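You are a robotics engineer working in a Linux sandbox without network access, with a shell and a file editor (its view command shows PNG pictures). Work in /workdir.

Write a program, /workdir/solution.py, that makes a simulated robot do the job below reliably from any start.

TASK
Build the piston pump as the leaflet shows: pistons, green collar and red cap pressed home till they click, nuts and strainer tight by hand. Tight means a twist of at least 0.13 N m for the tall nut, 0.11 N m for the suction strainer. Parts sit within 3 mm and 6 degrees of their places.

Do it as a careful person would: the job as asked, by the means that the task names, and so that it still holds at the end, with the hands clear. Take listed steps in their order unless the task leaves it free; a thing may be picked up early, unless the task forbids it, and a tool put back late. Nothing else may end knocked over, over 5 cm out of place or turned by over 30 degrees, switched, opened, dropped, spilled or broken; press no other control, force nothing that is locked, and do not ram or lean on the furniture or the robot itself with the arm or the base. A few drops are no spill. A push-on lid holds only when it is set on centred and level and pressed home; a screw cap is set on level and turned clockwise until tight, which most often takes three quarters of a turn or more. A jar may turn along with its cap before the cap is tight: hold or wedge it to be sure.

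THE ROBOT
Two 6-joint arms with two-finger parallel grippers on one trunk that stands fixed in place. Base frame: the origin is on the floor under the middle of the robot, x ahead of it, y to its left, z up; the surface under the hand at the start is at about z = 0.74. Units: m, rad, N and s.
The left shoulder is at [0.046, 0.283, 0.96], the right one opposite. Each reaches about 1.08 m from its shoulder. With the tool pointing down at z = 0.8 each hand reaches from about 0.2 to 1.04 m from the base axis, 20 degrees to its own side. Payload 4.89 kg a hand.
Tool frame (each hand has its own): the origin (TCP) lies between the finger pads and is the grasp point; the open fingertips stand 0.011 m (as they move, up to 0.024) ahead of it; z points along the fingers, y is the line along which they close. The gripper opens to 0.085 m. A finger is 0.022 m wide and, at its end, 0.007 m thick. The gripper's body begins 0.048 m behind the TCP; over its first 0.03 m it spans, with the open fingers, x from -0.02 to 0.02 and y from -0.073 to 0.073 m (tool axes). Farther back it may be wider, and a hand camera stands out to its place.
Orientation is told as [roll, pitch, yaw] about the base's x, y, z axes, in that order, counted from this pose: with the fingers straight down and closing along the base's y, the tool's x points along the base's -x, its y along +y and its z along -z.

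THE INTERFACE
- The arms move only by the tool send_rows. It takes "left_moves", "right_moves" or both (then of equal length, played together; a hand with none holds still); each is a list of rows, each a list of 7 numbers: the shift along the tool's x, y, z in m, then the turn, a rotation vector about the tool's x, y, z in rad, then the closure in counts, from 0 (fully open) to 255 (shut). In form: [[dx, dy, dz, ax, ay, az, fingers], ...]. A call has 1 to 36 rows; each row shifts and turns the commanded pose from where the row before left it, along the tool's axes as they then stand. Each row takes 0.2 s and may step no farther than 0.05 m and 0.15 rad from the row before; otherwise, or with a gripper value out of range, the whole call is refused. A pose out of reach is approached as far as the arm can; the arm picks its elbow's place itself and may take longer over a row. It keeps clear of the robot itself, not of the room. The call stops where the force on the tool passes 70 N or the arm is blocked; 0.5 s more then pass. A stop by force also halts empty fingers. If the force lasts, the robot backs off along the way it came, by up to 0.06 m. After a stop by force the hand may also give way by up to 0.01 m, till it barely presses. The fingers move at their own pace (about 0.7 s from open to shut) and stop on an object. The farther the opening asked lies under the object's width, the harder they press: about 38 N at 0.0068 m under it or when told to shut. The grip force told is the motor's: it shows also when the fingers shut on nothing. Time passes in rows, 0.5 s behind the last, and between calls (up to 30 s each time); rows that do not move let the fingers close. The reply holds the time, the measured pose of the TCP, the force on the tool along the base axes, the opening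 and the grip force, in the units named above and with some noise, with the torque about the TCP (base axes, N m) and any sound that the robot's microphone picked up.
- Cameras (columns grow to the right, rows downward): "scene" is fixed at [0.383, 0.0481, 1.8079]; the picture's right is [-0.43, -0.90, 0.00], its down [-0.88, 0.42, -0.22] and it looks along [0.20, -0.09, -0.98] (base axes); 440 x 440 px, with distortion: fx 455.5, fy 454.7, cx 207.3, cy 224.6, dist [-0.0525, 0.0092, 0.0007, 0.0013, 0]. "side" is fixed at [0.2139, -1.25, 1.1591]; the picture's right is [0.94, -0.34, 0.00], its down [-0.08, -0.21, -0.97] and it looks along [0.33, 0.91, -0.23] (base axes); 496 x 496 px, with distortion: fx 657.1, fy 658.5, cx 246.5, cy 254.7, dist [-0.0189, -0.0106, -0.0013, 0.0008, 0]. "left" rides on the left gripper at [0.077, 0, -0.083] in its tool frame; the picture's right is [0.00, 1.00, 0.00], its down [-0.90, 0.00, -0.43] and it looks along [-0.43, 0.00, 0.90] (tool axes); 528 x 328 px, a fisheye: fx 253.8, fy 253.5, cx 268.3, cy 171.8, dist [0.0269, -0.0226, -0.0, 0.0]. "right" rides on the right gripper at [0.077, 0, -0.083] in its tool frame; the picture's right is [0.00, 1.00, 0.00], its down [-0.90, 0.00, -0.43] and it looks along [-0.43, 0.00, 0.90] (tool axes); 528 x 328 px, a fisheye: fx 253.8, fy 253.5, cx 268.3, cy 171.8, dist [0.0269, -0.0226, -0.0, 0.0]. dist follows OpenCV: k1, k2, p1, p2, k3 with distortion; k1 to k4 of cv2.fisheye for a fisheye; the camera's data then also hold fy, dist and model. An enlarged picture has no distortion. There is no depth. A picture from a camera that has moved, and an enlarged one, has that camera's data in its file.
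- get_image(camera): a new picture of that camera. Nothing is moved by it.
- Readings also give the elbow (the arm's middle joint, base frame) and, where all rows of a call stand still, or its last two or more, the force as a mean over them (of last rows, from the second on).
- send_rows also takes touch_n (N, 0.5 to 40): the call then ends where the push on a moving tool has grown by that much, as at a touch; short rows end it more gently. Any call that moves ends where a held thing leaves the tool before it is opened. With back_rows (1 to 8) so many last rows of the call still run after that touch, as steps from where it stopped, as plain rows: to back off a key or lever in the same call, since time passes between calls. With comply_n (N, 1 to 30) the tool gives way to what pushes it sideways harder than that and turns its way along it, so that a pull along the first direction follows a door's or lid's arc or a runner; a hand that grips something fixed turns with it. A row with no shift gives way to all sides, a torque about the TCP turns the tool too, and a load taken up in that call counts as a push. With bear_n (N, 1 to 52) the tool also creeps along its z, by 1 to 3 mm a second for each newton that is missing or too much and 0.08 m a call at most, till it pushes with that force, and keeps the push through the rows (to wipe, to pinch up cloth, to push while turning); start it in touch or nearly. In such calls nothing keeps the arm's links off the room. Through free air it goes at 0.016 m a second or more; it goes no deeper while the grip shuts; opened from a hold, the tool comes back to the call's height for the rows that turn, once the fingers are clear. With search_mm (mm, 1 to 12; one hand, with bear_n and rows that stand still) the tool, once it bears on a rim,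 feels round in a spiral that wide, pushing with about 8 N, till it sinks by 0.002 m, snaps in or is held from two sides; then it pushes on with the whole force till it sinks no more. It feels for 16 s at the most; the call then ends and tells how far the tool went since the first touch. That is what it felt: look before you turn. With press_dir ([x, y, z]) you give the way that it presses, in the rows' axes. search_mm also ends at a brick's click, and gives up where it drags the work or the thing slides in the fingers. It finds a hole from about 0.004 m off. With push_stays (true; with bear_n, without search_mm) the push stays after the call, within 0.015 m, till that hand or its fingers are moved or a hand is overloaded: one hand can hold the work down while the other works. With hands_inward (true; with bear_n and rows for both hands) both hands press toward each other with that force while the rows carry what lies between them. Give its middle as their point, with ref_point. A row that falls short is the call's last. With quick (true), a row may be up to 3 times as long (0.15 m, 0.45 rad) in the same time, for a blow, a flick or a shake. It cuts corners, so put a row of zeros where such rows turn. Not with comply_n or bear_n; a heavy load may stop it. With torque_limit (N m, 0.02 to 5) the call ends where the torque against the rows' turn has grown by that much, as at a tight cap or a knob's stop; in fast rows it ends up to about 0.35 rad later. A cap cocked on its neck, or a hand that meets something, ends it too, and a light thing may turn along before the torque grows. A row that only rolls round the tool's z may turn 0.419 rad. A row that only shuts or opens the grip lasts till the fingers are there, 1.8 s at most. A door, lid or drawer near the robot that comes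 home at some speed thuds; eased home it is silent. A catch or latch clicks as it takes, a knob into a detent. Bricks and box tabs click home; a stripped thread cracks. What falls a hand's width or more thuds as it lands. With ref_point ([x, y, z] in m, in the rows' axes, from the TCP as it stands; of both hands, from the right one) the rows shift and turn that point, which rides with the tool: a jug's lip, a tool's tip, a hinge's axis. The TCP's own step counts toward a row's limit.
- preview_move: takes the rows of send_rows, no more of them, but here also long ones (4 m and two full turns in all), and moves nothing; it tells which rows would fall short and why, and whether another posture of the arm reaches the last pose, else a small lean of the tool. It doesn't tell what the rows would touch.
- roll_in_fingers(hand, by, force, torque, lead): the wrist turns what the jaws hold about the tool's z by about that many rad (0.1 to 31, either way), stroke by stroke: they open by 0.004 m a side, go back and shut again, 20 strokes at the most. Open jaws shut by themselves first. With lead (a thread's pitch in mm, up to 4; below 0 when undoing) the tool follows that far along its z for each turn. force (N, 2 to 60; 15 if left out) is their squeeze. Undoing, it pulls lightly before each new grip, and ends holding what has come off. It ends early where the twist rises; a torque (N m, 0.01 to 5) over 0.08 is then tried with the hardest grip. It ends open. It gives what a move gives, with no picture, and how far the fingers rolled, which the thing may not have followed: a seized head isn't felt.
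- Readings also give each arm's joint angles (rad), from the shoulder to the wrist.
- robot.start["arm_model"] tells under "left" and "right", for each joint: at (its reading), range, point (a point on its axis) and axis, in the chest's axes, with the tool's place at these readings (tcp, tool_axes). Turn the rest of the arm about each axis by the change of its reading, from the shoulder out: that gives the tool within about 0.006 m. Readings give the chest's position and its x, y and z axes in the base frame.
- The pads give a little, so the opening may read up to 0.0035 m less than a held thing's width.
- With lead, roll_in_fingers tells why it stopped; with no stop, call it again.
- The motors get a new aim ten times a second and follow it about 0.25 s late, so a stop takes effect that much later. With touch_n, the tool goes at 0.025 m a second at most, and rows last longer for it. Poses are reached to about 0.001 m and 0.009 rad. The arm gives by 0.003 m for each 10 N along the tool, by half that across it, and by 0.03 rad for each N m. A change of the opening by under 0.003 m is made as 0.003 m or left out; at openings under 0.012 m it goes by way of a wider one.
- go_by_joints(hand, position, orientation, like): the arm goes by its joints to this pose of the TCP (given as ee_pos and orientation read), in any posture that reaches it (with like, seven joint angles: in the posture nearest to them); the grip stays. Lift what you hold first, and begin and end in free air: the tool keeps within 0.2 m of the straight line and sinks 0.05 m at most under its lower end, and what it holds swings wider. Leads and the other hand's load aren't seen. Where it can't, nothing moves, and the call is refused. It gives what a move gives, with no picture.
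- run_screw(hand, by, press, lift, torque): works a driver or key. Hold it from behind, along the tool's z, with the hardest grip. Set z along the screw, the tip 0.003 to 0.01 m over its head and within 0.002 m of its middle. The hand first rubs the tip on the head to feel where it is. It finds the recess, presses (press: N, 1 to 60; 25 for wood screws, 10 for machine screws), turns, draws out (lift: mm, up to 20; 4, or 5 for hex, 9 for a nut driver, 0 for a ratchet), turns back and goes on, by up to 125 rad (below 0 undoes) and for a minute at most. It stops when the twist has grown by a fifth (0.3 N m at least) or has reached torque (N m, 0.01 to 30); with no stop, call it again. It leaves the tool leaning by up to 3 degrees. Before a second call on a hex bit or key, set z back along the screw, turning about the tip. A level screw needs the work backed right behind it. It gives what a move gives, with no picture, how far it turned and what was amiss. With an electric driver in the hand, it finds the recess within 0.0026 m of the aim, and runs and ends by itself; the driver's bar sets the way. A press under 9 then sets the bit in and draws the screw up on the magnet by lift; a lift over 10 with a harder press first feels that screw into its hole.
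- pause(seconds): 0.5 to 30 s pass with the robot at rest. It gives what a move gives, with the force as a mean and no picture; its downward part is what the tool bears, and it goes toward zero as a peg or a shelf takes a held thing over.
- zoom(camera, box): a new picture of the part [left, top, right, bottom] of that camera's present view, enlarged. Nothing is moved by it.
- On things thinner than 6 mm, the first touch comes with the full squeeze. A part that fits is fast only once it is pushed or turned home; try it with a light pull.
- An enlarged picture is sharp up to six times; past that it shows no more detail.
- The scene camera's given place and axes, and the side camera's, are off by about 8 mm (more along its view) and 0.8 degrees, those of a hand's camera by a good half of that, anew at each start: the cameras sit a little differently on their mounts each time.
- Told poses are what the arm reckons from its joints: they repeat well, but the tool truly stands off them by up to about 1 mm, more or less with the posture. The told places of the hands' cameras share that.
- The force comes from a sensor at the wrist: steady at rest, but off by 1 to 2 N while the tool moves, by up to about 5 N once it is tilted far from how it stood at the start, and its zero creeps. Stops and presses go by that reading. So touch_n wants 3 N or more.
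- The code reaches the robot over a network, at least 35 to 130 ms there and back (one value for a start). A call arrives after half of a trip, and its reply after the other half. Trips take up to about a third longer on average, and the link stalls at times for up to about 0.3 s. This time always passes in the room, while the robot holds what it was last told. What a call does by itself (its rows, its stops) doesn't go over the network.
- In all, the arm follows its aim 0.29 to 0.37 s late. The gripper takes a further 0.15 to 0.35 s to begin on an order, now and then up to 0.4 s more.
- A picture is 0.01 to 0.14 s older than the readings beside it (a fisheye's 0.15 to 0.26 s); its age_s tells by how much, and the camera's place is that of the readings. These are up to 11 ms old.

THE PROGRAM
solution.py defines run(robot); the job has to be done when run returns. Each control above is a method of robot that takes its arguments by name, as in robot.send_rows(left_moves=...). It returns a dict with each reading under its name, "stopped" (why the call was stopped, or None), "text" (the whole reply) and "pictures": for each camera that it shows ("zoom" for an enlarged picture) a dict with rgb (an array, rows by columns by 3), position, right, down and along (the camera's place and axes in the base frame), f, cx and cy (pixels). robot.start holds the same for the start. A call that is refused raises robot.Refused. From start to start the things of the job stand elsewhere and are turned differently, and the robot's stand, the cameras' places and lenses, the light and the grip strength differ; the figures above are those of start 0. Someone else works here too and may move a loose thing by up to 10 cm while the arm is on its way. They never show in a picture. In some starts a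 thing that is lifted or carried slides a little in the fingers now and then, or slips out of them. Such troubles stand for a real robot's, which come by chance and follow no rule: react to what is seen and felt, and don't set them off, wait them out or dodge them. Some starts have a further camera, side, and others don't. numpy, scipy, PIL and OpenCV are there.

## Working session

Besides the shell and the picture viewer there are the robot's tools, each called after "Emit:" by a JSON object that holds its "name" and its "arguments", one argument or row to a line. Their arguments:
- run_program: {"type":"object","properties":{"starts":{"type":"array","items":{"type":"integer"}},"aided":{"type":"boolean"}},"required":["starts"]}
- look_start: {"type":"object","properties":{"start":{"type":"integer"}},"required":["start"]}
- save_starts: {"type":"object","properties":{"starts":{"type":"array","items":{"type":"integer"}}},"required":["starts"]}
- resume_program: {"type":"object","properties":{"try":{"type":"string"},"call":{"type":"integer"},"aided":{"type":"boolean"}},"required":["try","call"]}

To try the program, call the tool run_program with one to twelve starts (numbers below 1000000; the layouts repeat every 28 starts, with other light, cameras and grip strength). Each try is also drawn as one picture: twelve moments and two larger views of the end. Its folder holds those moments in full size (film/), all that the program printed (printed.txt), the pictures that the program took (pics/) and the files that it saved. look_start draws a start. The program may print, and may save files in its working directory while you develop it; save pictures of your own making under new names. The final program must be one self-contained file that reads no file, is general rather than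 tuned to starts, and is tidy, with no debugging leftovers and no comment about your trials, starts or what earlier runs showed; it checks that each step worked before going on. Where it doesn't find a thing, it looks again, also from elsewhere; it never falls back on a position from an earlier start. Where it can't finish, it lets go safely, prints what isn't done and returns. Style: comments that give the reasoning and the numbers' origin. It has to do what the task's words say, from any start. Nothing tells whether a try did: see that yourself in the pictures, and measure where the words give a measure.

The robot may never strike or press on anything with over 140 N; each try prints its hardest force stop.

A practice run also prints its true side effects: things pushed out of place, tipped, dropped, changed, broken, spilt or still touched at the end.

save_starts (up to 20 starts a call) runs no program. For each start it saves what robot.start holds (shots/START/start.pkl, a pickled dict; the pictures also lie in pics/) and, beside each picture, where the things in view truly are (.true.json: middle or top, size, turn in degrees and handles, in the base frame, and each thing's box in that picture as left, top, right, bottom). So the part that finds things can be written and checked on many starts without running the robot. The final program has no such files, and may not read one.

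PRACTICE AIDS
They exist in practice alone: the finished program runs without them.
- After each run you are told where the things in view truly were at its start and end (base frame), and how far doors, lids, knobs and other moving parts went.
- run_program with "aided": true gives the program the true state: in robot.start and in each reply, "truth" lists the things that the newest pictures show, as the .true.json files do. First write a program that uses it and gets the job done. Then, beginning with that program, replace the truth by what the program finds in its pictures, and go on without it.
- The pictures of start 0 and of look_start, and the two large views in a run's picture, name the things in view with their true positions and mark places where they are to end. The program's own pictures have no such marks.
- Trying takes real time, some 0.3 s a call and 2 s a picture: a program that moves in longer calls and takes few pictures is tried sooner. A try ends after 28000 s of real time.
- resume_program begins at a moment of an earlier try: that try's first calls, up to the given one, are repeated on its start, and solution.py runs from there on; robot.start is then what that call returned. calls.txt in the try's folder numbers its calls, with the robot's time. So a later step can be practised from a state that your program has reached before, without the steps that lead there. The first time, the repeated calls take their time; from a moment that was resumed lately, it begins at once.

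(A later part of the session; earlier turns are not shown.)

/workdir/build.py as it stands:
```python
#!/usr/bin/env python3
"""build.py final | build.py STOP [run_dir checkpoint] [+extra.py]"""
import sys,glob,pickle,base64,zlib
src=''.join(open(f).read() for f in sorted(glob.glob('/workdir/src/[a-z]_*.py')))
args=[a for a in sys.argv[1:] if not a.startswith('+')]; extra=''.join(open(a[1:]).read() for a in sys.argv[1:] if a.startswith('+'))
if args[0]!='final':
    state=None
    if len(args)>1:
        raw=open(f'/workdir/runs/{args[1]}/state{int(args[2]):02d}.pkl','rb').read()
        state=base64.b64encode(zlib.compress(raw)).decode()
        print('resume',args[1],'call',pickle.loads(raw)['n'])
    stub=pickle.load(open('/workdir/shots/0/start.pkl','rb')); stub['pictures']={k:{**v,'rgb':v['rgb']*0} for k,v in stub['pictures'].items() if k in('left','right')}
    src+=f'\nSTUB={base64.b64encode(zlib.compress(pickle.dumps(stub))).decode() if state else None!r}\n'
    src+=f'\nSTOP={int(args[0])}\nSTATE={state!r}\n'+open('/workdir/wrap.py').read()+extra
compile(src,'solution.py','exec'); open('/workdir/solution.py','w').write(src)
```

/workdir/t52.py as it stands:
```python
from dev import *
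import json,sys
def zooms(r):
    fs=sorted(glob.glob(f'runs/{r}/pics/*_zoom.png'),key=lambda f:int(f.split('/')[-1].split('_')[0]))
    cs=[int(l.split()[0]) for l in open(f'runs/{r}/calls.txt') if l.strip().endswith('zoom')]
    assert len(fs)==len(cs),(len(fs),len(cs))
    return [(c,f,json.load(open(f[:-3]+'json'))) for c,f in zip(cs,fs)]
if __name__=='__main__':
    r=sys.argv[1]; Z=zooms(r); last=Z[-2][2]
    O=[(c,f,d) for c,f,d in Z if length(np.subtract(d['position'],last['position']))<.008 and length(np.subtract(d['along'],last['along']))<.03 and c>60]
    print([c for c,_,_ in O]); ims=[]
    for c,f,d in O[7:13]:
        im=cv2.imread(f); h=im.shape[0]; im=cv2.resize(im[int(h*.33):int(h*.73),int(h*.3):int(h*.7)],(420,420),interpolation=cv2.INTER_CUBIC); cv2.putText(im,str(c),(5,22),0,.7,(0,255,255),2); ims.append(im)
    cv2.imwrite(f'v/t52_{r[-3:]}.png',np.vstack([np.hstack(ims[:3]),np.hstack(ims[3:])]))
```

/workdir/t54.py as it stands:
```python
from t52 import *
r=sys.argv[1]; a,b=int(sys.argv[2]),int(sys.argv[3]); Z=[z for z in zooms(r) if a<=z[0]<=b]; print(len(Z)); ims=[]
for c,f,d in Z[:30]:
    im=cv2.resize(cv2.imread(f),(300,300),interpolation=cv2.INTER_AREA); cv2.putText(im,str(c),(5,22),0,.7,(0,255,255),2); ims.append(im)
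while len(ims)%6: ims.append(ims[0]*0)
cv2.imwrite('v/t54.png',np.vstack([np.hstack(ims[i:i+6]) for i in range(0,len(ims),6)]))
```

```bash
cd /workdir; grep -v "^[0-9]* \(pause\|zoom\)" runs/060_start533/log.txt | cut -c1-230 | head -60
```

```text
==== checkpoint 8 resumed
332  right=9 c=255 | t563 at[-118.6 -169.6  320.5   -0.2   -0.1   -0. ] err[-0.2  0.1  0.5] F[ 0.1  0.3 -0.6] Tq[-0.04  0.03 -0.02] w0.0 f23.9 || 
333  right=1 c=0 | t565 at[-118.6 -169.5  320.3   -0.2    0.    -0. ] err[ 0.   0.1 -0.2] F[-0.2  0.1 -0.7] Tq[-0.02 -0.01 -0.02] w85.3 f0.1 || 
   <survey> (array([-110, -170]), [('cam bearing', np.float64(0.66), array([-106., -201.,   19.]), 90)])
   <plan> ('cam bearing', 'right', array([ 13.25, -28.  ,   0.  ]), array([-215.12, -325.58,   14.  ,  179.85,   -0.  , -180.  ]))
336  right=7 c=0 | t570 at[-106.8 -201.2  117.1   13.     0.3    0.2] err[-0.8 -0.3 -0.4] F[ 1.1  0.6 -0.4] Tq[-0.08  0.16  0.01] w85.3 f0.0 || 
   fit@338 cam bearing q 0.70 in housing [-112.8 -202.1   19.     0.    90.   -12. ] tilt 90
   <plan> ('cam bearing', 'right', array([ 12.18, -28.  ,   0.  ]), array([-215.12, -325.58,   14.  ,  179.85,   -0.  , -180.  ]))
339  right=1 c=117 | t574 at[-106.7 -201.3  117.3   12.9    0.3    0.2] err[-0.3 -0.3 -0. ] F[ 1.2  0.9 -0.6] Tq[-0.12  0.18  0.01] w46.4 f0.1 || 
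340  right=10 c=117 | t577 at[-125.3 -204.7   56.3   12.2  -27.8   -0. ] err[-0.1  0.1  0.2] F[-0.1 -0.8 -1.2] Tq[ 0.13 -0.07  0.03] w46.4 f0.2 || 
341  right=1 c=117 | t578 at[-125.4 -204.8   56.1   12.2  -27.8   -0. ] err[-0.2 -0.  -0. ] F[ 0.1 -0.8 -1.3] Tq[ 0.13 -0.06  0.04] w46.4 f0.1 || 
344  right=9 touch_n=5.0 c=117 | t582 at[-113.9 -202.4   33.4   12.2  -27.8   -0. ] err[-0.2 -0.1 -0.6] F[-0.8 -0.7 -2. ] Tq[ 0.13 -0.2   0.03] w46.4 f0.0 || 
345  right=1 c=255 | t584 at[-114.  -202.3   33.7   12.2  -28.    -0. ] err[-0.3 -0.  -0.3] F[ 0.1 -0.7 -1.8] Tq[ 0.13 -0.09  0.05] w38.0 f29.6 || 
   <grasp> ('cam bearing', array([  -5.65,   -0.  ,  -13.25,  180.  ,   62.21, -179.86]))
346  right=27 c=255 | t590 at[-200.9 -325.4   34.9   -0.3   61.9   -0. ] err[-0.1  0.2 -0.3] F[2.4 0.7 2.1] Tq[-0.04 -0.18  0.09] w38.0 f29.5 || 
347  right=10 touch_n=5.0 c=255 | t593 at[-200.9 -325.3   19.7   -0.3   62.    -0.1] err[-0.1  0.3 14.5] F[2.6 0.2 3.7] Tq[-0.03 -0.26  0.06] w38.0 f29.6 || stopped in row 8 (right hand): the force on the tool changed by as much a
348  right=1 c=120 | t595 at[-200.9 -325.3   19.7   -0.3   62.    -0.1] err[0. 0. 0.] F[3.  0.5 3.2] Tq[-0.02 -0.21  0.07] w45.2 f0.0 || 
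349  right=1 c=120 | t596 at[-179.1 -325.6   32.2   -0.4   61.9   -0.1] err[-0.7 -0.2  0.5] F[2.8 1.2 2.2] Tq[-0.09 -0.09  0.15] w45.2 f0.1 || 
   <plan> ('cam bearing', 'right', array([-30.,   0.,   0.]), None)
350  right=23 c=120 | t601 at[-214.3 -326.2   94.1  -29.8    0.5    0.1] err[ 0.9 -0.6  0.1] F[ 0.8 -0.3  0.1] Tq[0.05 0.11 0.02] w45.2 f0.1 || 
351  right=1 c=0 | t603 at[-214.4 -326.3   94.   -29.8    0.4    0.1] err[ 0.3 -0.4 -0.1] F[ 0.9 -0.7  0.2] Tq[0.1  0.13 0.02] w85.3 f0.0 || 
   fit@353 cam bearing q 0.95 in housing [-215.8 -324.8   -0.    -0.2    0.    -0. ] tilt 0
   <plan> ('cam bearing', 'right', array([-30.,   0.,  -0.]), None)
354  right=1 c=117 | t606 at[-214.4 -326.3   94.   -29.8    0.4    0.1] err[ 0.3 -0.4 -0.1] F[ 0.9 -0.2 -0.1] Tq[0.04 0.13 0.02] w46.1 f0.2 || 
355  right=3 c=117 | t608 at[-215.6 -324.9   42.9  -30.2    0.    -0.2] err[ 0.2 -0.  -0. ] F[ 1.2 -0.3  0.1] Tq[0.03 0.17 0.01] w46.1 f0.0 || 
356  right=1 c=117 | t609 at[-215.7 -324.7   42.8  -30.2    0.    -0.2] err[ 0.1  0.2 -0.1] F[ 1.3 -0.1  0.2] Tq[0.01 0.19 0.01] w46.1 f0.1 || 
359  right=4 touch_n=5.0 c=117 | t612 at[-216.1 -324.4   30.6  -30.2    0.    -0.2] err[-0.3  0.5 -0.3] F[-0.3  0.3 -0.2] Tq[-0.04 -0.03  0.  ] w46.1 f0.1 || 
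360  right=1 c=255 | t613 at[-216.1 -324.3   30.8  -30.2    0.    -0.2] err[-0.3  0.6 -0.1] F[-0.3  0.6 -0.1] Tq[-0.07 -0.02  0.01] w38.0 f29.5 || 
   <grasp> ('cam bearing', array([  0.49,   0.09, -30.61,  30.08,  -0.09,   0.15]))
361  right=18 c=255 | t616 at[-39.7 -60.3 142.6  -5.5   0.   -0.3] err[-39.  -58.4  23. ] F[0.5 0.9 0.2] Tq[-0.11  0.07 -0.01] w0.0 f24.0 || heard: thud / stopped in row 14 (right hand): the held thing left the tool; the commanded
PRINT Attempt 1: the cam bearing is not in the fingers as it should be.
362  right=3 c=255 | t618 at[-39.7 -60.4 142.6  -5.5   0.   -0.3] err[ 0.  -0.1  0. ] F[ 0.8  0.8 -0.8] Tq[-0.11  0.13  0.  ] w0.0 f24.8 || 
363  right=3 c=255 | t619 at[-26.2  -0.3 167.3  -0.3   0.2  -0. ] err[-0.   0.3 -0.4] F[ 0.4  0.3 -0.5] Tq[-0.04  0.06  0.  ] w0.0 f24.1 || 
364  right=1 c=0 | t621 at[-26.3  -0.5 167.3  -0.3   0.2   0.1] err[-0.1 -0.2  0. ] F[ 0.7  0.1 -0.2] Tq[-0.02  0.11  0.  ] w85.3 f0.0 || 
   housing moved [-0.32 -0.39 -0.04]
   <on_its_guide> None
367  right=6 c=0 | t625 at[-48.2 -60.2 320.9   0.3  -0.4  -0.2] err[-0.9 -0.2  0.9] F[ 0.6  0.6 -0.2] Tq[-0.08  0.1   0.01] w85.3 f0.1 || 
   <survey> (array([-39., -60.]), [('cam bearing', np.float64(0.98), array([-110., -142.,    7.]), 0)])
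   <plan> ('cam bearing', 'right', array([ 0., -0., -0.]), None)
370  right=10 c=0 | t630 at[-110.3 -141.6   94.1   -0.1   -0.1   -0. ] err[-0.4 -0.1  0.1] F[-0.2  0.6 -0.2] Tq[-0.08 -0.01  0.  ] w85.3 f0.1 || 
   fit@372 cam bearing q 0.97 in housing [-110.5 -141.4   -0.    -0.1    0.    -0. ] tilt 0
   <plan> ('cam bearing', 'right', array([-0.,  0.,  0.]), None)
373  right=1 c=117 | t633 at[-110.4 -141.6   94.2   -0.1   -0.1   -0. ] err[-0.3 -0.1  0.1] F[ 0.   0.5 -0.5] Tq[-0.08  0.01  0.  ] w46.4 f0.1 || 
374  right=3 c=117 | t634 at[-110.6 -141.3   43.    -0.1   -0.1   -0. ] err[-0.1  0.   0. ] F[ 0.8 -0.3  0.2] Tq[0.05 0.13 0.02] w46.4 f0.0 || 
375  right=1 c=117 | t636 at[-110.6 -141.3   43.3   -0.1   -0.1   -0. ] err[-0.1  0.   0.3] F[ 0.6 -0.5  0. ] Tq[0.08 0.1  0.02] w46.4 f0.2 || 
378  right=5 touch_n=5.0 c=117 | t639 at[-110.6 -141.2   31.    -0.1   -0.1   -0. ] err[-0.1  0.1  0. ] F[ 0.2  0.2 -0.5] Tq[-0.04  0.05  0.  ] w46.4 f0.1 || 
379  right=1 c=255 | t641 at[-110.7 -141.2   31.1   -0.1   -0.1   -0. ] err[-0.2  0.1  0.1] F[ 0.4 -0.2 -0.2] Tq[0.   0.09 0.01] w38.0 f29.7 || 
   <grasp> ('cam bearing', array([  0.04,   0.  , -30.99,  -0.  ,   0.11,   0.  ]))
380  right=11 c=255 | t644 at[  0.   -2.  119.9  -0.1  -0.1  -0. ] err[ 0.1 -0.  -0.1] F[ 1.4 -0.4 -1. ] Tq[0.05 0.19 0.  ] w38.0 f29.8 || 
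   held@382 cam bearing kept 0.88 
   <measure> [  0.04   0.   -30.99  -0.     0.11   0.  ]
383  right=1 c=255 | t646 at[  0.2  -2.3 115.5  -0.1  -0.1  -0. ] err[ 0.3 -0.3  0.5] F[ 0.8 -0.1 -0.8] Tq[0.01 0.13 0.01] w38.0 f29.3 || 
384  right=24 touch_n=7 c=255 | t652 at[-0.1 -2.2 81.7 -0.1 -0.1 -0. ] err[ 0.  -0.2  1.2] F[ 0.1  0.1 -0.9] Tq[-0.01  0.03  0.02] w38.0 f30.2 || 
   <insert> ('cam bearing', 9.7)
385  right=1 c=120 | t653 at[ 0.  -2.3 81.7 -0.1 -0.1 -0. ] err[ 0.1 -0.3  1.2] F[0.1 0.  0. ] Tq[0.01 0.02 0.01] w44.7 f0.0 || 
386  right=1 c=120 | t654 at[ 0.2 -2.2 94.  -0.1 -0.1 -0. ] err[ 0.3 -0.2  1.5] F[ 1.3  0.8 -0.5] Tq[-0.12  0.18 -0.01] w44.7 f0.0 || 
387  right=1 c=120 | t655 at[ 0.2 -2.  94.7 -0.1 -0.1 -0. ] err[ 0.2 -0.   1. ] F[ 1.1  0.9 -0.1] Tq[-0.14  0.16  0.  ] w44.7 f0.1 || 
388  right=1 c=174 | t656 at[ 0.2 -2.  94.8 -0.1 -0.1 -0. ] err[ 0.2 -0.   0.9] F[0.8 0.9 0. ] Tq[-0.13  0.12  0.  ] w26.7 f0.2 || 
389  right=15 touch_n=10.0 c=174 | t660 at[-0.2 -2.2 78.3 -0.1  0.  -0. ] err[-0.2 -0.2  6.3] F[0.2 0.6 0. ] Tq[-0.08  0.04  0.01] w26.7 f0.2 || stopped in row 15 (right hand): the force on the tool changed by as much as was asked
390  right=1 c=174 | t661 at[ 0.7 -1.8 93.5 -0.1 -0.1 -0. ] err[ 0.7  0.2 -0.2] F[ 0.8 -0.7 -0.8] Tq[ 0.09  0.12 -0.01] w26.7 f0.2 || 
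```

```bash
cd /workdir && ./build.py final && diff bak/final_2.py solution.py; python3 -m pyflakes solution.py 2>&1 | head; awk '{ if (length($0)>150) print FILENAME": "FNR": "length($0) }' solution.py; cp solution.py bak/final_3.py; cp -r src bak/src_m; md5sum solution.py; ls runs | sed 's/.*start//' | sort -n | uniq | tr '\n' ' '; ls shots | sort -n | tr '\n' ' '
```

```text
411,412c411,414
< def bearing_shape(radius, height, edges):
<     shape = Shape().drum([(radius, 0), (radius, height - 0.7), (edges[0], height)], bore=edges[-1], outline=False)
---
> def bearing(name, radius, height, edges, paint):
>     """edges are the radii of its races' rims."""
>     top = Shape().drum([(radius, 0), (radius, height - 0.7), (edges[0], height)], bore=edges[-1], outline=False)
>     side = Shape().drum([(radius, 0), (radius, height)], bore=edges[-1])
414c416,425
<         shape.circle(edge, height)
---
>         top.circle(edge, height)
>         side.circle(edge, SUNK).circle(edge, height - SUNK)
>     side = Look(side, [(crest((radius, 2, height - 2)), "grey dark")], 0.8)
>     return Kind(name, 1, radius, height, top, paint, reversible=True, side=side, falls=[lying(radius, period=np.pi)])
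> 
> 
> def collar_shape(*faces):
>     shape = Shape(1.1).drum([(16.5, 0), (16.5, 8)], bore=7, outline=len(faces) > 1)
>     for z in faces:
>         shape.circle(16.5, z, flutes=20, depth=0.03).circle(7.3, np.clip(z, 0.8, 7.2), flutes=20, depth=0.03)
421a433,435
> # Seen edge-on, the circles on a face fall into one line, which any straight edge would match. Drawn this far
> # under the face, they are hidden then.
> SUNK = 0.45
424,427c438,440
< MAIN_BEARING = Kind("main bearing", 1, 21, 12, bearing_shape(21, 12, (20.2, 17.9, 12.3, 10)),
<                     [(loop(15, 12), "dark"), (loop(19.1, 12), "grey")], reversible=True)
< CAM_BEARING = Kind("cam bearing", 1, 19, 14, bearing_shape(19, 14, (18.5, 17.1, 13.8, 12.5)),
<                    [(loop(15.4, 14), "orange brass")], reversible=True)      # from afar its thin seal looks paler
---
> MAIN_BEARING = bearing("main bearing", 21, 12, (20.2, 17.9, 12.3, 10), [(loop(15, 12), "dark"), (loop(19.1, 12), "grey")])
> # From afar this one's thin seal looks paler than orange.
> CAM_BEARING = bearing("cam bearing", 19, 14, (18.5, 17.1, 13.8, 12.5), [(loop(15.4, 14), "orange brass")])
432,434c445,446
< COLLAR = Kind("green collar", 1, 17, 8,
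<               Shape(1.1).drum([(16.5, 0), (16.5, 8)], bore=7, outline=False)
<               .circle(16.5, 8, flutes=20, depth=0.03).circle(7.3, 7.2, flutes=20, depth=0.03), [(loop(12, 8), "green")], 18 * DEG, True)
---
> COLLAR = Kind("green collar", 1, 17, 8, collar_shape(8), [(loop(12, 8), "green")], 18 * DEG, True, falls=[lying(16.3, period=np.pi)],
>               side=Look(collar_shape(SUNK, 8 - SUNK), [(crest((16.3, 2, 6)), "green")], 0.62))
645d656
< PLAUSIBLE = 0.48                                 # for a fit to several views at once, which chance favours less
747,749c758,762
<             shape = kind.look(frame).shape
<             scores, counts = zip(*[edge_scores(view, shape, frame, shifts, step, others, 70) for view in views])
<             weights = (np.array(counts) @ np.array(scores) / max(sum(counts), 1) - 0.15) * np.sqrt(sum(counts))
---
>             look = kind.look(frame)
>             scores, counts = zip(*[edge_scores(view, look.shape, frame, shifts, step, others, 70) for view in views])
>             # Its colour speaks for a pose but is not asked for, since that side of the part may be hidden.
>             paint = 0.7 + 0.3 * np.mean([view.painted(frame, look.patches[:1], shifts) for view in views], axis=0)
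>             weights = (np.array(counts) @ np.array(scores) / max(sum(counts), 1) * paint - 0.12) * np.sqrt(sum(counts))
1498c1511
<         if thing and thing.quality > PLAUSIBLE:
---
>         if thing and thing.quality > LIKELY:
python3.13: No module named pyflakes
e971272b96da34572b772aef98aa8aff  solution.py
0 1 2 3 5 7 11 12 22 25 27 29 30 32 33 34 35 36 37 38 39 40 41 42 43 46 47 49 51 52 53 55 56 58 65 81 100 101 104 110 120 126 127 200 301 402 504 533 562 591 621 650 679 709 739 834 0 1 2 3 4 5 6 7 8 9 10 11 12 13 14 15 16 17 18 19 20 21 22 23 24 25 26 27 
```

Emit:
{"name": "run_program", "arguments": {
  "starts": [768,797,854,883,912,941,970,999,1028,1057,1087,1116]
}}

```text
start 768: the simulator could not run this start; take another

start 797: the simulator could not run this start; take another

start 854: the program did not end by itself; ended at 203 s after 111 calls; force stops 0; side effects: none; picture: runs/061_start854/film.png
truly, at the start (base frame, m): main bearing middle [0.42, 0.211, 0.746], turned 17.0 degrees; camshaft middle [0.693, -0.23, 0.772], turned 110.0 degrees; cam bearing middle [0.544, 0.225, 0.747], turned -158.0 degrees; pump element middle [0.433, 0.142, 0.753], turned 148.0 degrees; transfer tube middle [0.416, -0.279, 0.755], turned -72.0 degrees; pump element middle [0.529, 0.129, 0.753], turned -164.0 degrees; transfer tube middle [0.398, -0.142, 0.755], turned -86.0 degrees; pump element middle [0.569, 0.295, 0.753], turned -161.0 degrees; transfer tube middle [0.583, -0.371, 0.755], turned -124.0 degrees; collector ring middle [0.617, -0.489, 0.755], turned -171.0 degrees; sprung piston middle [0.635, 0.266, 0.758], turned -90.0 degrees; tall nut middle [0.57, -0.203, 0.762], turned -110.0 degrees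; sprung piston middle [0.635, 0.22, 0.758], turned -90.0 degrees; tall nut middle [0.522, -0.241, 0.762], turned -69.0 degrees; sprung piston middle [0.635, 0.174, 0.758], turned -90.0 degrees; tall nut middle [0.503, -0.278, 0.77], turned -90.0 degrees
truly, at the end (base frame, m): main bearing middle [0.535, -0.015, 0.773], turned -28.0 degrees; camshaft middle [0.693, -0.23, 0.772], turned 110.0 degrees; cam bearing middle [0.544, 0.225, 0.747], turned -158.0 degrees; pump element middle [0.433, 0.142, 0.753], turned 148.0 degrees; transfer tube middle [0.416, -0.279, 0.755], turned -72.0 degrees; pump element middle [0.586, -0.015, 0.787], turned 172.0 degrees; transfer tube middle [0.398, -0.142, 0.755], turned -86.0 degrees; pump element middle [0.569, 0.295, 0.753], turned -161.0 degrees; transfer tube middle [0.583, -0.371, 0.755], turned -124.0 degrees; collector ring middle [0.617, -0.489, 0.755], turned -171.0 degrees; sprung piston middle [0.635, 0.266, 0.758], turned -90.0 degrees; tall nut middle [0.57, -0.203, 0.762], turned -110.0 degrees; sprung piston middle [0.635, 0.22, 0.758], turned -90.0 degrees; tall nut middle [0.522, -0.241, 0.762], turned -69.0 degrees; sprung piston middle [0.635, 0.174, 0.758], turned -90.0 degrees; tall nut middle [0.503, -0.278, 0.77], turned -90.0 degrees

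start 883: the program ran to its end; ended at 1532 s after 772 calls; force stops 0; side effects: none; picture: runs/061_start883/film.png
truly, at the start (base frame, m): main bearing middle [0.797, -0.137, 0.746], turned 153.0 degrees; camshaft middle [0.718, -0.236, 0.772], turned 58.0 degrees; cam bearing middle [0.483, 0.159, 0.747], turned 63.0 degrees; pump element middle [0.543, 0.047, 0.753], turned 152.0 degrees; transfer tube middle [0.506, -0.018, 0.755], turned -126.0 degrees; pump element middle [0.658, 0.134, 0.753], turned -148.0 degrees; transfer tube middle [0.811, -0.584, 0.755], turned 33.0 degrees; pump element middle [0.472, 0.063, 0.753], turned -146.0 degrees; transfer tube middle [0.814, -0.236, 0.755], turned -28.0 degrees; collector ring middle [0.569, -0.525, 0.755], turned 97.0 degrees; sprung piston middle [0.735, 0.166, 0.758], turned -90.0 degrees; tall nut middle [0.603, -0.282, 0.77], turned -90.0 degrees; sprung piston middle [0.735, 0.12, 0.758], turned -90.0 degrees; tall nut middle [0.678, -0.359, 0.762], turned -72.0 degrees; sprung piston middle [0.735, 0.074, 0.758], turned -90.0 degrees; tall nut middle [0.626, -0.375, 0.762], turned -108.0 degrees
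truly, at the end (base frame, m): main bearing middle [0.634, -0.116, 0.773], turned 152.0 degrees; camshaft middle [0.634, -0.118, 0.789], turned -90.0 degrees; cam bearing middle [0.634, -0.117, 0.788], turned 17.0 degrees; pump element middle [0.609, -0.16, 0.787], turned 56.0 degrees; transfer tube middle [0.613, -0.154, 0.808], turned -157.0 degrees; pump element middle [0.609, -0.071, 0.787], turned -59.0 degrees; transfer tube middle [0.613, -0.078, 0.808], turned 47.0 degrees; pump element middle [0.686, -0.116, 0.787], turned -174.0 degrees; transfer tube middle [0.679, -0.116, 0.808], turned -28.0 degrees; collector ring middle [0.635, -0.116, 0.829], turned -90.0 degrees; sprung piston middle [0.617, -0.147, 0.788], turned 150.0 degrees; tall nut middle [0.581, -0.127, 0.833], turned 58.0 degrees; sprung piston middle [0.617, -0.084, 0.788], turned 30.0 degrees; tall nut middle [0.662, -0.068, 0.833], turned 85.0 degrees; sprung piston middle [0.671, -0.116, 0.788], turned -90.0 degrees; tall nut middle [0.662, -0.163, 0.833], turned 16.0 degrees
The pump is built.

start 912: the program ran to its end; ended at 1618 s after 794 calls; force stops 0; side effects: none; picture: runs/061_start912/film.png
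truly, at the start (base frame, m): main bearing middle [0.817, 0.006, 0.746], turned 132.0 degrees; camshaft middle [0.559, -0.284, 0.772], turned -127.0 degrees; cam bearing middle [0.726, 0.098, 0.747], turned 30.0 degrees; pump element middle [0.636, 0.071, 0.753], turned 154.0 degrees; transfer tube middle [0.71, -0.381, 0.755], turned 68.0 degrees; pump element middle [0.525, 0.072, 0.753], turned 151.0 degrees; transfer tube middle [0.819, -0.125, 0.755], turned 9.0 degrees; pump element middle [0.535, 0.143, 0.753], turned 154.0 degrees; transfer tube middle [0.855, -0.12, 0.755], turned -11.0 degrees; collector ring middle [0.699, -0.525, 0.755], turned 47.0 degrees; sprung piston middle [0.785, 0.216, 0.758], turned -90.0 degrees; tall nut middle [0.718, -0.265, 0.762], turned -90.0 degrees; sprung piston middle [0.785, 0.17, 0.758], turned -90.0 degrees; tall nut middle [0.666, -0.264, 0.762], turned -87.0 degrees; sprung piston middle [0.785, 0.124, 0.758], turned -90.0 degrees; tall nut middle [0.695, -0.314, 0.762], turned -73.0 degrees
truly, at the end (base frame, m): main bearing middle [0.685, -0.065, 0.773], turned 147.0 degrees; camshaft middle [0.685, -0.066, 0.789], turned -91.0 degrees; cam bearing middle [0.685, -0.066, 0.788], turned -1.0 degrees; pump element middle [0.736, -0.065, 0.787], turned -171.0 degrees; transfer tube middle [0.729, -0.065, 0.808], turned 68.0 degrees; pump element middle [0.659, -0.02, 0.787], turned -61.0 degrees; transfer tube middle [0.663, -0.027, 0.808], turned 9.0 degrees; pump element middle [0.659, -0.109, 0.787], turned 68.0 degrees; transfer tube middle [0.662, -0.103, 0.808], turned -12.0 degrees; collector ring middle [0.685, -0.065, 0.829], turned -90.0 degrees; sprung piston middle [0.721, -0.065, 0.788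], turned -90.0 degrees; tall nut middle [0.712, -0.017, 0.833], turned 97.0 degrees; sprung piston middle [0.667, -0.034, 0.788], turned 30.0 degrees; tall nut middle [0.631, -0.076, 0.833], turned 2.0 degrees; sprung piston middle [0.667, -0.096, 0.788], turned 150.0 degrees; tall nut middle [0.712, -0.112, 0.833], turned 69.0 degrees
Attempt 1: the tall nut is no longer where it was.
The pump is built.

start 941: the simulator could not run this start; take another

start 970: the program ran to its end; ended at 1764 s after 836 calls; force stops 0; side effects: none; picture: runs/061_start970/film.png
truly, at the start (base frame, m): main bearing middle [0.528, -0.044, 0.746], turned 30.0 degrees; camshaft middle [0.808, 0.036, 0.772], turned -35.0 degrees; cam bearing middle [0.522, 0.33, 0.747], turned -54.0 degrees; pump element middle [0.647, 0.113, 0.753], turned -170.0 degrees; transfer tube middle [0.7, 0.089, 0.755], turned -36.0 degrees; pump element middle [0.533, 0.159, 0.753], turned -142.0 degrees; transfer tube middle [0.809, -0.042, 0.755], turned 56.0 degrees; pump element middle [0.662, 0.257, 0.753], turned -136.0 degrees; transfer tube middle [0.789, -0.155, 0.755], turned -25.0 degrees; collector ring middle [0.625, -0.484, 0.755], turned 154.0 degrees; sprung piston middle [0.785, 0.216, 0.758], turned -90.0 degrees; tall nut middle [0.694, -0.284, 0.762], turned -53.0 degrees; sprung piston middle [0.785, 0.17, 0.758], turned -90.0 degrees; tall nut middle [0.659, -0.266, 0.766], turned -87.0 degrees; sprung piston middle [0.785, 0.124, 0.758], turned -90.0 degrees; tall nut middle [0.677, -0.328, 0.762], turned -87.0 degrees
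truly, at the end (base frame, m): main bearing middle [0.685, -0.065, 0.773], turned 16.0 degrees; camshaft middle [0.686, -0.067, 0.789], turned -88.0 degrees; cam bearing middle [0.685, -0.067, 0.788], turned -53.0 degrees; pump element middle [0.66, -0.021, 0.787], turned -63.0 degrees; transfer tube middle [0.729, -0.065, 0.808], turned -21.0 degrees; pump element middle [0.736, -0.065, 0.787], turned -179.0 degrees; transfer tube middle [0.664, -0.027, 0.808], turned 71.0 degrees; pump element middle [0.66, -0.109, 0.787], turned 70.0 degrees; transfer tube middle [0.664, -0.103, 0.808], turned -10.0 degrees; collector ring middle [0.686, -0.065, 0.829], turned -90.0 degrees; sprung piston middle [0.721, -0.065, 0.788], turned -90.0 degrees; tall nut middle [0.713, -0.017, 0.833], turned 26.0 degrees; sprung piston middle [0.668, -0.034, 0.788], turned 31.0 degrees; tall nut middle [0.632, -0.076, 0.833], turned -69.0 degrees; sprung piston middle [0.668, -0.096, 0.788], turned 150.0 degrees; tall nut middle [0.713, -0.112, 0.833], turned 6.0 degrees
The pump is built.

start 999: the program ran to its end; ended at 1915 s after 906 calls; force stops 0; side effects: none; picture: runs/061_start999/film.png
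truly, at the start (base frame, m): main bearing middle [0.763, -0.043, 0.746], turned -75.0 degrees; camshaft middle [0.515, -0.445, 0.772], turned 70.0 degrees; cam bearing middle [0.472, -0.234, 0.747], turned -30.0 degrees; pump element middle [0.633, -0.04, 0.753], turned -159.0 degrees; transfer tube middle [0.537, -0.365, 0.755], turned 79.0 degrees; pump element middle [0.624, 0.052, 0.753], turned -143.0 degrees; transfer tube middle [0.505, -0.561, 0.755], turned -148.0 degrees; pump element middle [0.544, 0.144, 0.753], turned 163.0 degrees; transfer tube middle [0.759, -0.421, 0.755], turned -2.0 degrees; collector ring middle [0.651, -0.615, 0.755], turned 61.0 degrees; sprung piston middle [0.735, 0.116, 0.758], turned -90.0 degrees; tall nut middle [0.697, -0.363, 0.762], turned -79.0 degrees; sprung piston middle [0.735, 0.07, 0.758], turned -90.0 degrees; tall nut middle [0.588, -0.332, 0.767], turned -83.0 degrees; sprung piston middle [0.735, 0.024, 0.758], turned -90.0 degrees; tall nut middle [0.654, -0.382, 0.762], turned -72.0 degrees
truly, at the end (base frame, m): main bearing middle [0.635, -0.165, 0.773], turned -60.0 degrees; camshaft middle [0.634, -0.168, 0.789], turned -92.0 degrees; cam bearing middle [0.635, -0.167, 0.788], turned -29.0 degrees; pump element middle [0.609, -0.209, 0.787], turned 57.0 degrees; transfer tube middle [0.679, -0.166, 0.808], turned 79.0 degrees; pump element middle [0.686, -0.165, 0.787], turned -175.0 degrees; transfer tube middle [0.613, -0.203, 0.808], turned -119.0 degrees; pump element middle [0.609, -0.121, 0.787], turned -47.0 degrees; transfer tube middle [0.613, -0.127, 0.808], turned -3.0 degrees; collector ring middle [0.635, -0.166, 0.829], turned -90.0 degrees; sprung piston middle [0.617, -0.134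, 0.788], turned 30.0 degrees; tall nut middle [0.662, -0.213, 0.833], turned 66.0 degrees; sprung piston middle [0.616, -0.196, 0.788], turned -30.0 degrees; tall nut middle [0.581, -0.177, 0.833], turned 57.0 degrees; sprung piston middle [0.671, -0.165, 0.788], turned -90.0 degrees; tall nut middle [0.662, -0.118, 0.833], turned 87.0 degrees
Attempt 1: the pump element is not in the fingers as it should be.
Attempt 1: the sprung piston is not in the fingers as it should be.
Attempt 1: the fingers met something on their way to the sprung piston.
Attempt 1: the tall nut is not in the fingers as it should be.
Attempt 1: the red cap is no longer where it was.
The pump is built.

start 1028: the program ran to its end; ended at 1539 s after 781 calls; force stops 0; side effects: none; picture: runs/061_start1028/film.png
truly, at the start (base frame, m): main bearing middle [0.517, -0.148, 0.746], turned -123.0 degrees; camshaft middle [0.752, 0.129, 0.772], turned -27.0 degrees; cam bearing middle [0.537, -0.033, 0.747], turned 70.0 degrees; pump element middle [0.554, 0.065, 0.753], turned -167.0 degrees; transfer tube middle [0.753, -0.356, 0.755], turned -74.0 degrees; pump element middle [0.59, 0.202, 0.753], turned 176.0 degrees; transfer tube middle [0.571, -0.122, 0.755], turned -5.0 degrees; pump element middle [0.619, 0.259, 0.753], turned -165.0 degrees; transfer tube middle [0.583, -0.169, 0.755], turned -31.0 degrees; collector ring middle [0.738, -0.463, 0.755], turned 77.0 degrees; sprung piston middle [0.785, 0.266, 0.758], turned -90.0 degrees; tall nut middle [0.653, -0.182, 0.77], turned -90.0 degrees; sprung piston middle [0.785, 0.22, 0.758], turned -90.0 degrees; tall nut middle [0.728, -0.234, 0.762], turned -79.0 degrees; sprung piston middle [0.785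, 0.174, 0.758], turned -90.0 degrees; tall nut middle [0.671, -0.22, 0.762], turned -104.0 degrees
truly, at the end (base frame, m): main bearing middle [0.685, -0.016, 0.773], turned -168.0 degrees; camshaft middle [0.685, -0.018, 0.789], turned -90.0 degrees; cam bearing middle [0.685, -0.018, 0.788], turned 99.0 degrees; pump element middle [0.735, -0.016, 0.787], turned -174.0 degrees; transfer tube middle [0.663, -0.054, 0.808], turned -74.0 degrees; pump element middle [0.659, 0.029, 0.787], turned -63.0 degrees; transfer tube middle [0.663, 0.022, 0.808], turned 40.0 degrees; pump element middle [0.659, -0.06, 0.787], turned 57.0 degrees; transfer tube middle [0.729, -0.016, 0.808], turned -2.0 degrees; collector ring middle [0.685, -0.016, 0.829], turned -90.0 degrees; sprung piston middle [0.72, -0.016, 0.788], turned -90.0 degrees; tall nut middle [0.712, -0.063, 0.833], turned 88.0 degrees; sprung piston middle [0.667, 0.016, 0.788], turned 30.0 degrees; tall nut middle [0.712, 0.032, 0.833], turned 91.0 degrees; sprung piston middle [0.667, -0.047, 0.788], turned 150.0 degrees; tall nut middle [0.631, -0.027, 0.833], turned 7.0 degrees
Attempt 1: the main bearing is no longer where it was.
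The pump is built.

start 1057: the program ran to its end; ended at 488 s after 255 calls; force stops 0; side effects: none; picture: runs/061_start1057/film.png
truly, at the start (base frame, m): main bearing middle [0.672, 0.297, 0.746], turned 11.0 degrees; camshaft middle [0.788, -0.1, 0.772], turned 81.0 degrees; cam bearing middle [0.506, -0.013, 0.747], turned -164.0 degrees; pump element middle [0.734, 0.133, 0.753], turned 167.0 degrees; transfer tube middle [0.937, -0.217, 0.755], turned 42.0 degrees; pump element middle [0.551, 0.085, 0.753], turned -147.0 degrees; transfer tube middle [0.501, -0.205, 0.755], turned 109.0 degrees; pump element middle [0.561, 0.234, 0.753], turned -159.0 degrees; transfer tube middle [0.531, -0.068, 0.755], turned -54.0 degrees; collector ring middle [0.574, -0.446, 0.755], turned -87.0 degrees; sprung piston middle [0.785, 0.266, 0.758], turned -90.0 degrees; tall nut middle [0.733, -0.193, 0.762], turned -107.0 degrees; sprung piston middle [0.785, 0.22, 0.758], turned -90.0 degrees; tall nut middle [0.727, -0.241, 0.762], turned -105.0 degrees; sprung piston middle [0.785, 0.174, 0.758], turned -90.0 degrees; tall nut middle [0.679, -0.223, 0.762], turned -98.0 degrees
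truly, at the end (base frame, m): main bearing middle [0.675, 0.262, 0.746], turned 11.0 degrees; camshaft middle [0.788, -0.1, 0.772], turned 81.0 degrees; cam bearing middle [0.506, -0.013, 0.747], turned -164.0 degrees; pump element middle [0.734, 0.133, 0.753], turned 167.0 degrees; transfer tube middle [0.937, -0.217, 0.755], turned 42.0 degrees; pump element middle [0.551, 0.085, 0.753], turned -147.0 degrees; transfer tube middle [0.501, -0.205, 0.755], turned 109.0 degrees; pump element middle [0.561, 0.234, 0.753], turned -159.0 degrees; transfer tube middle [0.531, -0.068, 0.755], turned -54.0 degrees; collector ring middle [0.574, -0.446, 0.755], turned -87.0 degrees; sprung piston middle [0.785, 0.266, 0.758], turned -90.0 degrees; tall nut middle [0.733, -0.193, 0.762], turned -107.0 degrees; sprung piston middle [0.785, 0.22, 0.758], turned -90.0 degrees; tall nut middle [0.727, -0.241, 0.762], turned -105.0 degrees; sprung piston middle [0.785, 0.174, 0.758], turned -90.0 degrees; tall nut middle [0.679, -0.223, 0.762], turned -98.0 degrees
Attempt 1: the main bearing is not in the fingers as it should be.
Attempt 2: the main bearing is not in the fingers as it should be.
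Attempt 3: the main bearing is not in the fingers as it should be.
Attempt 4: the main bearing is not in the fingers as it should be.
Attempt 5: the main bearing is not in the fingers as it should be.
Attempt 6: the main bearing is not in the fingers as it should be.
Attempt 7: the main bearing is not in the fingers as it should be.
Attempt 8: the main bearing is not in the fingers as it should be.
Attempt 9: the main bearing is not in the fingers as it should be.
Attempt 10: the main bearing is not in the fingers as it should be.
Given up: the main bearing is not in the fingers as it should be.
Not done: main bearing, pump element, pump element, pump element, sprung piston, sprung piston, sprung piston, camshaft, cam bearing, green collar, transfer tube, transfer tube, transfer tube, collector ring, tall nut, tall nut, tall nut, red cap, suction strainer.

start 1087: the program ran to its end; ended at 1871 s after 863 calls; force stops 0; side effects: none; picture: runs/061_start1087/film.png
truly, at the start (base frame, m): main bearing middle [0.907, -0.068, 0.746], turned 135.0 degrees; camshaft middle [0.721, -0.542, 0.772], turned 91.0 degrees; cam bearing middle [0.578, -0.203, 0.747], turned -96.0 degrees; pump element middle [0.605, -0.123, 0.753], turned -164.0 degrees; transfer tube middle [0.634, -0.464, 0.755], turned -78.0 degrees; pump element middle [0.788, -0.076, 0.753], turned -145.0 degrees; transfer tube middle [0.909, -0.241, 0.755], turned -87.0 degrees; pump element middle [0.726, -0.022, 0.753], turned -152.0 degrees; transfer tube middle [0.598, -0.432, 0.755], turned 74.0 degrees; collector ring middle [0.667, -0.672, 0.755], turned 101.0 degrees; sprung piston middle [0.835, 0.066, 0.758], turned -90.0 degrees; tall nut middle [0.703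, -0.382, 0.77], turned -90.0 degrees; sprung piston middle [0.835, 0.02, 0.758], turned -90.0 degrees; tall nut middle [0.779, -0.427, 0.762], turned -94.0 degrees; sprung piston middle [0.835, -0.026, 0.758], turned -90.0 degrees; tall nut middle [0.733, -0.464, 0.762], turned -89.0 degrees
truly, at the end (base frame, m): main bearing middle [0.735, -0.215, 0.773], turned 120.0 degrees; camshaft middle [0.735, -0.217, 0.789], turned -89.0 degrees; cam bearing middle [0.735, -0.217, 0.788], turned -95.0 degrees; pump element middle [0.786, -0.215, 0.787], turned -173.0 degrees; transfer tube middle [0.713, -0.177, 0.808], turned -62.0 degrees; pump element middle [0.71, -0.171, 0.787], turned -53.0 degrees; transfer tube middle [0.713, -0.253, 0.808], turned -87.0 degrees; pump element middle [0.71, -0.259, 0.787], turned 60.0 degrees; transfer tube middle [0.779, -0.215, 0.808], turned 89.0 degrees; collector ring middle [0.735, -0.215, 0.829], turned -90.0 degrees; sprung piston middle [0.717, -0.246, 0.788], turned 150.0 degrees; tall nut middle [0.681, -0.226, 0.833], turned -19.0 degrees; sprung piston middle [0.717, -0.184, 0.788], turned 30.0 degrees; tall nut middle [0.763, -0.263, 0.833], turned 58.0 degrees; sprung piston middle [0.771, -0.215, 0.788], turned -90.0 degrees; tall nut middle [0.763, -0.167, 0.833], turned 20.0 degrees
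Attempt 1: the pump element is not in the fingers as it should be.
Attempt 1: the pump element is not in the fingers as it should be.
Attempt 1: the camshaft is not in the fingers as it should be.
The pump is built.

start 1116: the program ran to its end; ended at 1771 s after 853 calls; force stops 0; side effects: none; picture: runs/061_start1116/film.png
truly, at the start (base frame, m): main bearing middle [0.627, 0.069, 0.746], turned -138.0 degrees; camshaft middle [0.388, -0.183, 0.772], turned -117.0 degrees; cam bearing middle [0.618, 0.285, 0.747], turned -113.0 degrees; pump element middle [0.516, 0.097, 0.753], turned 174.0 degrees; transfer tube middle [0.405, -0.059, 0.755], turned 85.0 degrees; pump element middle [0.598, 0.182, 0.753], turned 163.0 degrees; transfer tube middle [0.745, -0.373, 0.755], turned -156.0 degrees; pump element middle [0.506, 0.201, 0.753], turned 165.0 degrees; transfer tube middle [0.69, -0.318, 0.755], turned -34.0 degrees; collector ring middle [0.492, -0.502, 0.755], turned 67.0 degrees; sprung piston middle [0.685, 0.216, 0.758], turned -90.0 degrees; tall nut middle [0.568, -0.234, 0.766], turned -92.0 degrees; sprung piston middle [0.685, 0.17, 0.758], turned -90.0 degrees; tall nut middle [0.627, -0.302, 0.762], turned -67.0 degrees; sprung piston middle [0.685, 0.124, 0.758], turned -90.0 degrees; tall nut middle [0.553, -0.328, 0.77], turned -90.0 degrees
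truly, at the end (base frame, m): main bearing middle [0.585, -0.065, 0.773], turned -136.0 degrees; camshaft middle [0.585, -0.067, 0.789], turned -90.0 degrees; cam bearing middle [0.586, -0.067, 0.788], turned -115.0 degrees; pump element middle [0.636, -0.065, 0.787], turned -164.0 degrees; transfer tube middle [0.63, -0.065, 0.808], turned 116.0 degrees; pump element middle [0.56, -0.02, 0.787], turned -67.0 degrees; transfer tube middle [0.564, -0.027, 0.808], turned -155.0 degrees; pump element middle [0.56, -0.109, 0.787], turned 63.0 degrees; transfer tube middle [0.563, -0.103, 0.808], turned -34.0 degrees; collector ring middle [0.586, -0.065, 0.829], turned -90.0 degrees; sprung piston middle [0.568, -0.096, 0.788], turned 150.0 degrees; tall nut middle [0.532, -0.076, 0.833], turned -109.0 degrees; sprung piston middle [0.568, -0.033, 0.788], turned 31.0 degrees; tall nut middle [0.613, -0.017, 0.833], turned 13.0 degrees; sprung piston middle [0.621, -0.065, 0.788], turned -90.0 degrees; tall nut middle [0.613, -0.112, 0.833], turned 30.0 degrees
The pump is built.
```

```bash
cd /workdir; ls runs/061_start854 runs/061_start768 2>&1; cat runs/061_start854/printed.txt; tail -8 runs/061_start854/calls.txt; for r in runs/061_start*; do echo $r $(stat -c %y $r/solution.py | cut -c12-19) $(stat -c %y $r/printed.txt | cut -c12-19); done; sed -n 64,125p runs/061_start1057/calls.txt | tr '\n' ';'; python3 t54.py 061_start1057 66 160
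```

```text
runs/061_start768:
pics
printed.txt
solution.py

runs/061_start854:
calls.txt
film
film.png
pics
printed.txt
solution.py
104 191.8 s send_rows
105 194.9 s send_rows
106 196.0 s pause
107 196.0 s zoom
108 197.0 s send_rows
109 200.5 s send_rows
110 202.2 s send_rows
111 203.0 s send_rows
runs/061_start1028 00:21:08 01:12:16
runs/061_start1057 00:22:19 00:42:46
runs/061_start1087 00:20:12 01:26:11
runs/061_start1116 00:22:04 01:18:50
runs/061_start768 00:21:08 00:21:09
runs/061_start797 00:22:20 00:22:20
runs/061_start854 00:20:12 00:20:12
runs/061_start883 00:20:12 01:12:38
runs/061_start912 00:20:12 01:14:03
runs/061_start941 00:22:10 00:22:10
runs/061_start970 00:21:04 01:19:06
runs/061_start999 00:21:08 01:17:18
64 165.9 s send_rows;65 167.5 s pause;66 167.7 s zoom;67 170.2 s send_rows;68 171.5 s pause;69 171.7 s zoom;70 174.9 s send_rows;71 176.5 s pause;72 176.7 s zoom;73 182.3 s send_rows;74 186.5 s send_rows;75 188.1 s pause;76 188.3 s zoom;77 191.2 s send_rows;78 192.5 s pause;79 192.7 s zoom;80 194.9 s send_rows;81 196.2 s pause;82 196.5 s zoom;83 200.0 s send_rows;84 201.2 s pause;85 201.4 s zoom;86 206.8 s send_rows;87 211.4 s send_rows;88 213.0 s pause;89 213.2 s zoom;90 216.1 s send_rows;91 217.3 s pause;92 217.6 s zoom;93 222.8 s send_rows;94 226.9 s send_rows;95 228.2 s pause;96 228.4 s zoom;97 231.2 s send_rows;98 232.8 s send_rows;99 233.9 s send_rows;100 235.2 s pause;101 235.6 s zoom;102 237.6 s send_rows;103 239.3 s send_rows;104 240.9 s send_rows;105 242.0 s send_rows;106 245.0 s send_rows;107 247.1 s send_rows;108 248.3 s pause;109 248.9 s zoom;110 252.1 s send_rows;111 253.4 s pause;112 253.6 s zoom;113 256.0 s send_rows;114 257.5 s send_rows;115 258.7 s send_rows;116 259.9 s pause;117 260.1 s zoom;118 262.2 s send_rows;119 264.7 s send_rows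;120 266.2 s send_rows;121 267.4 s send_rows;122 270.3 s send_rows;123 272.3 s send_rows;124 273.5 s pause;125 273.7 s zoom;21
```

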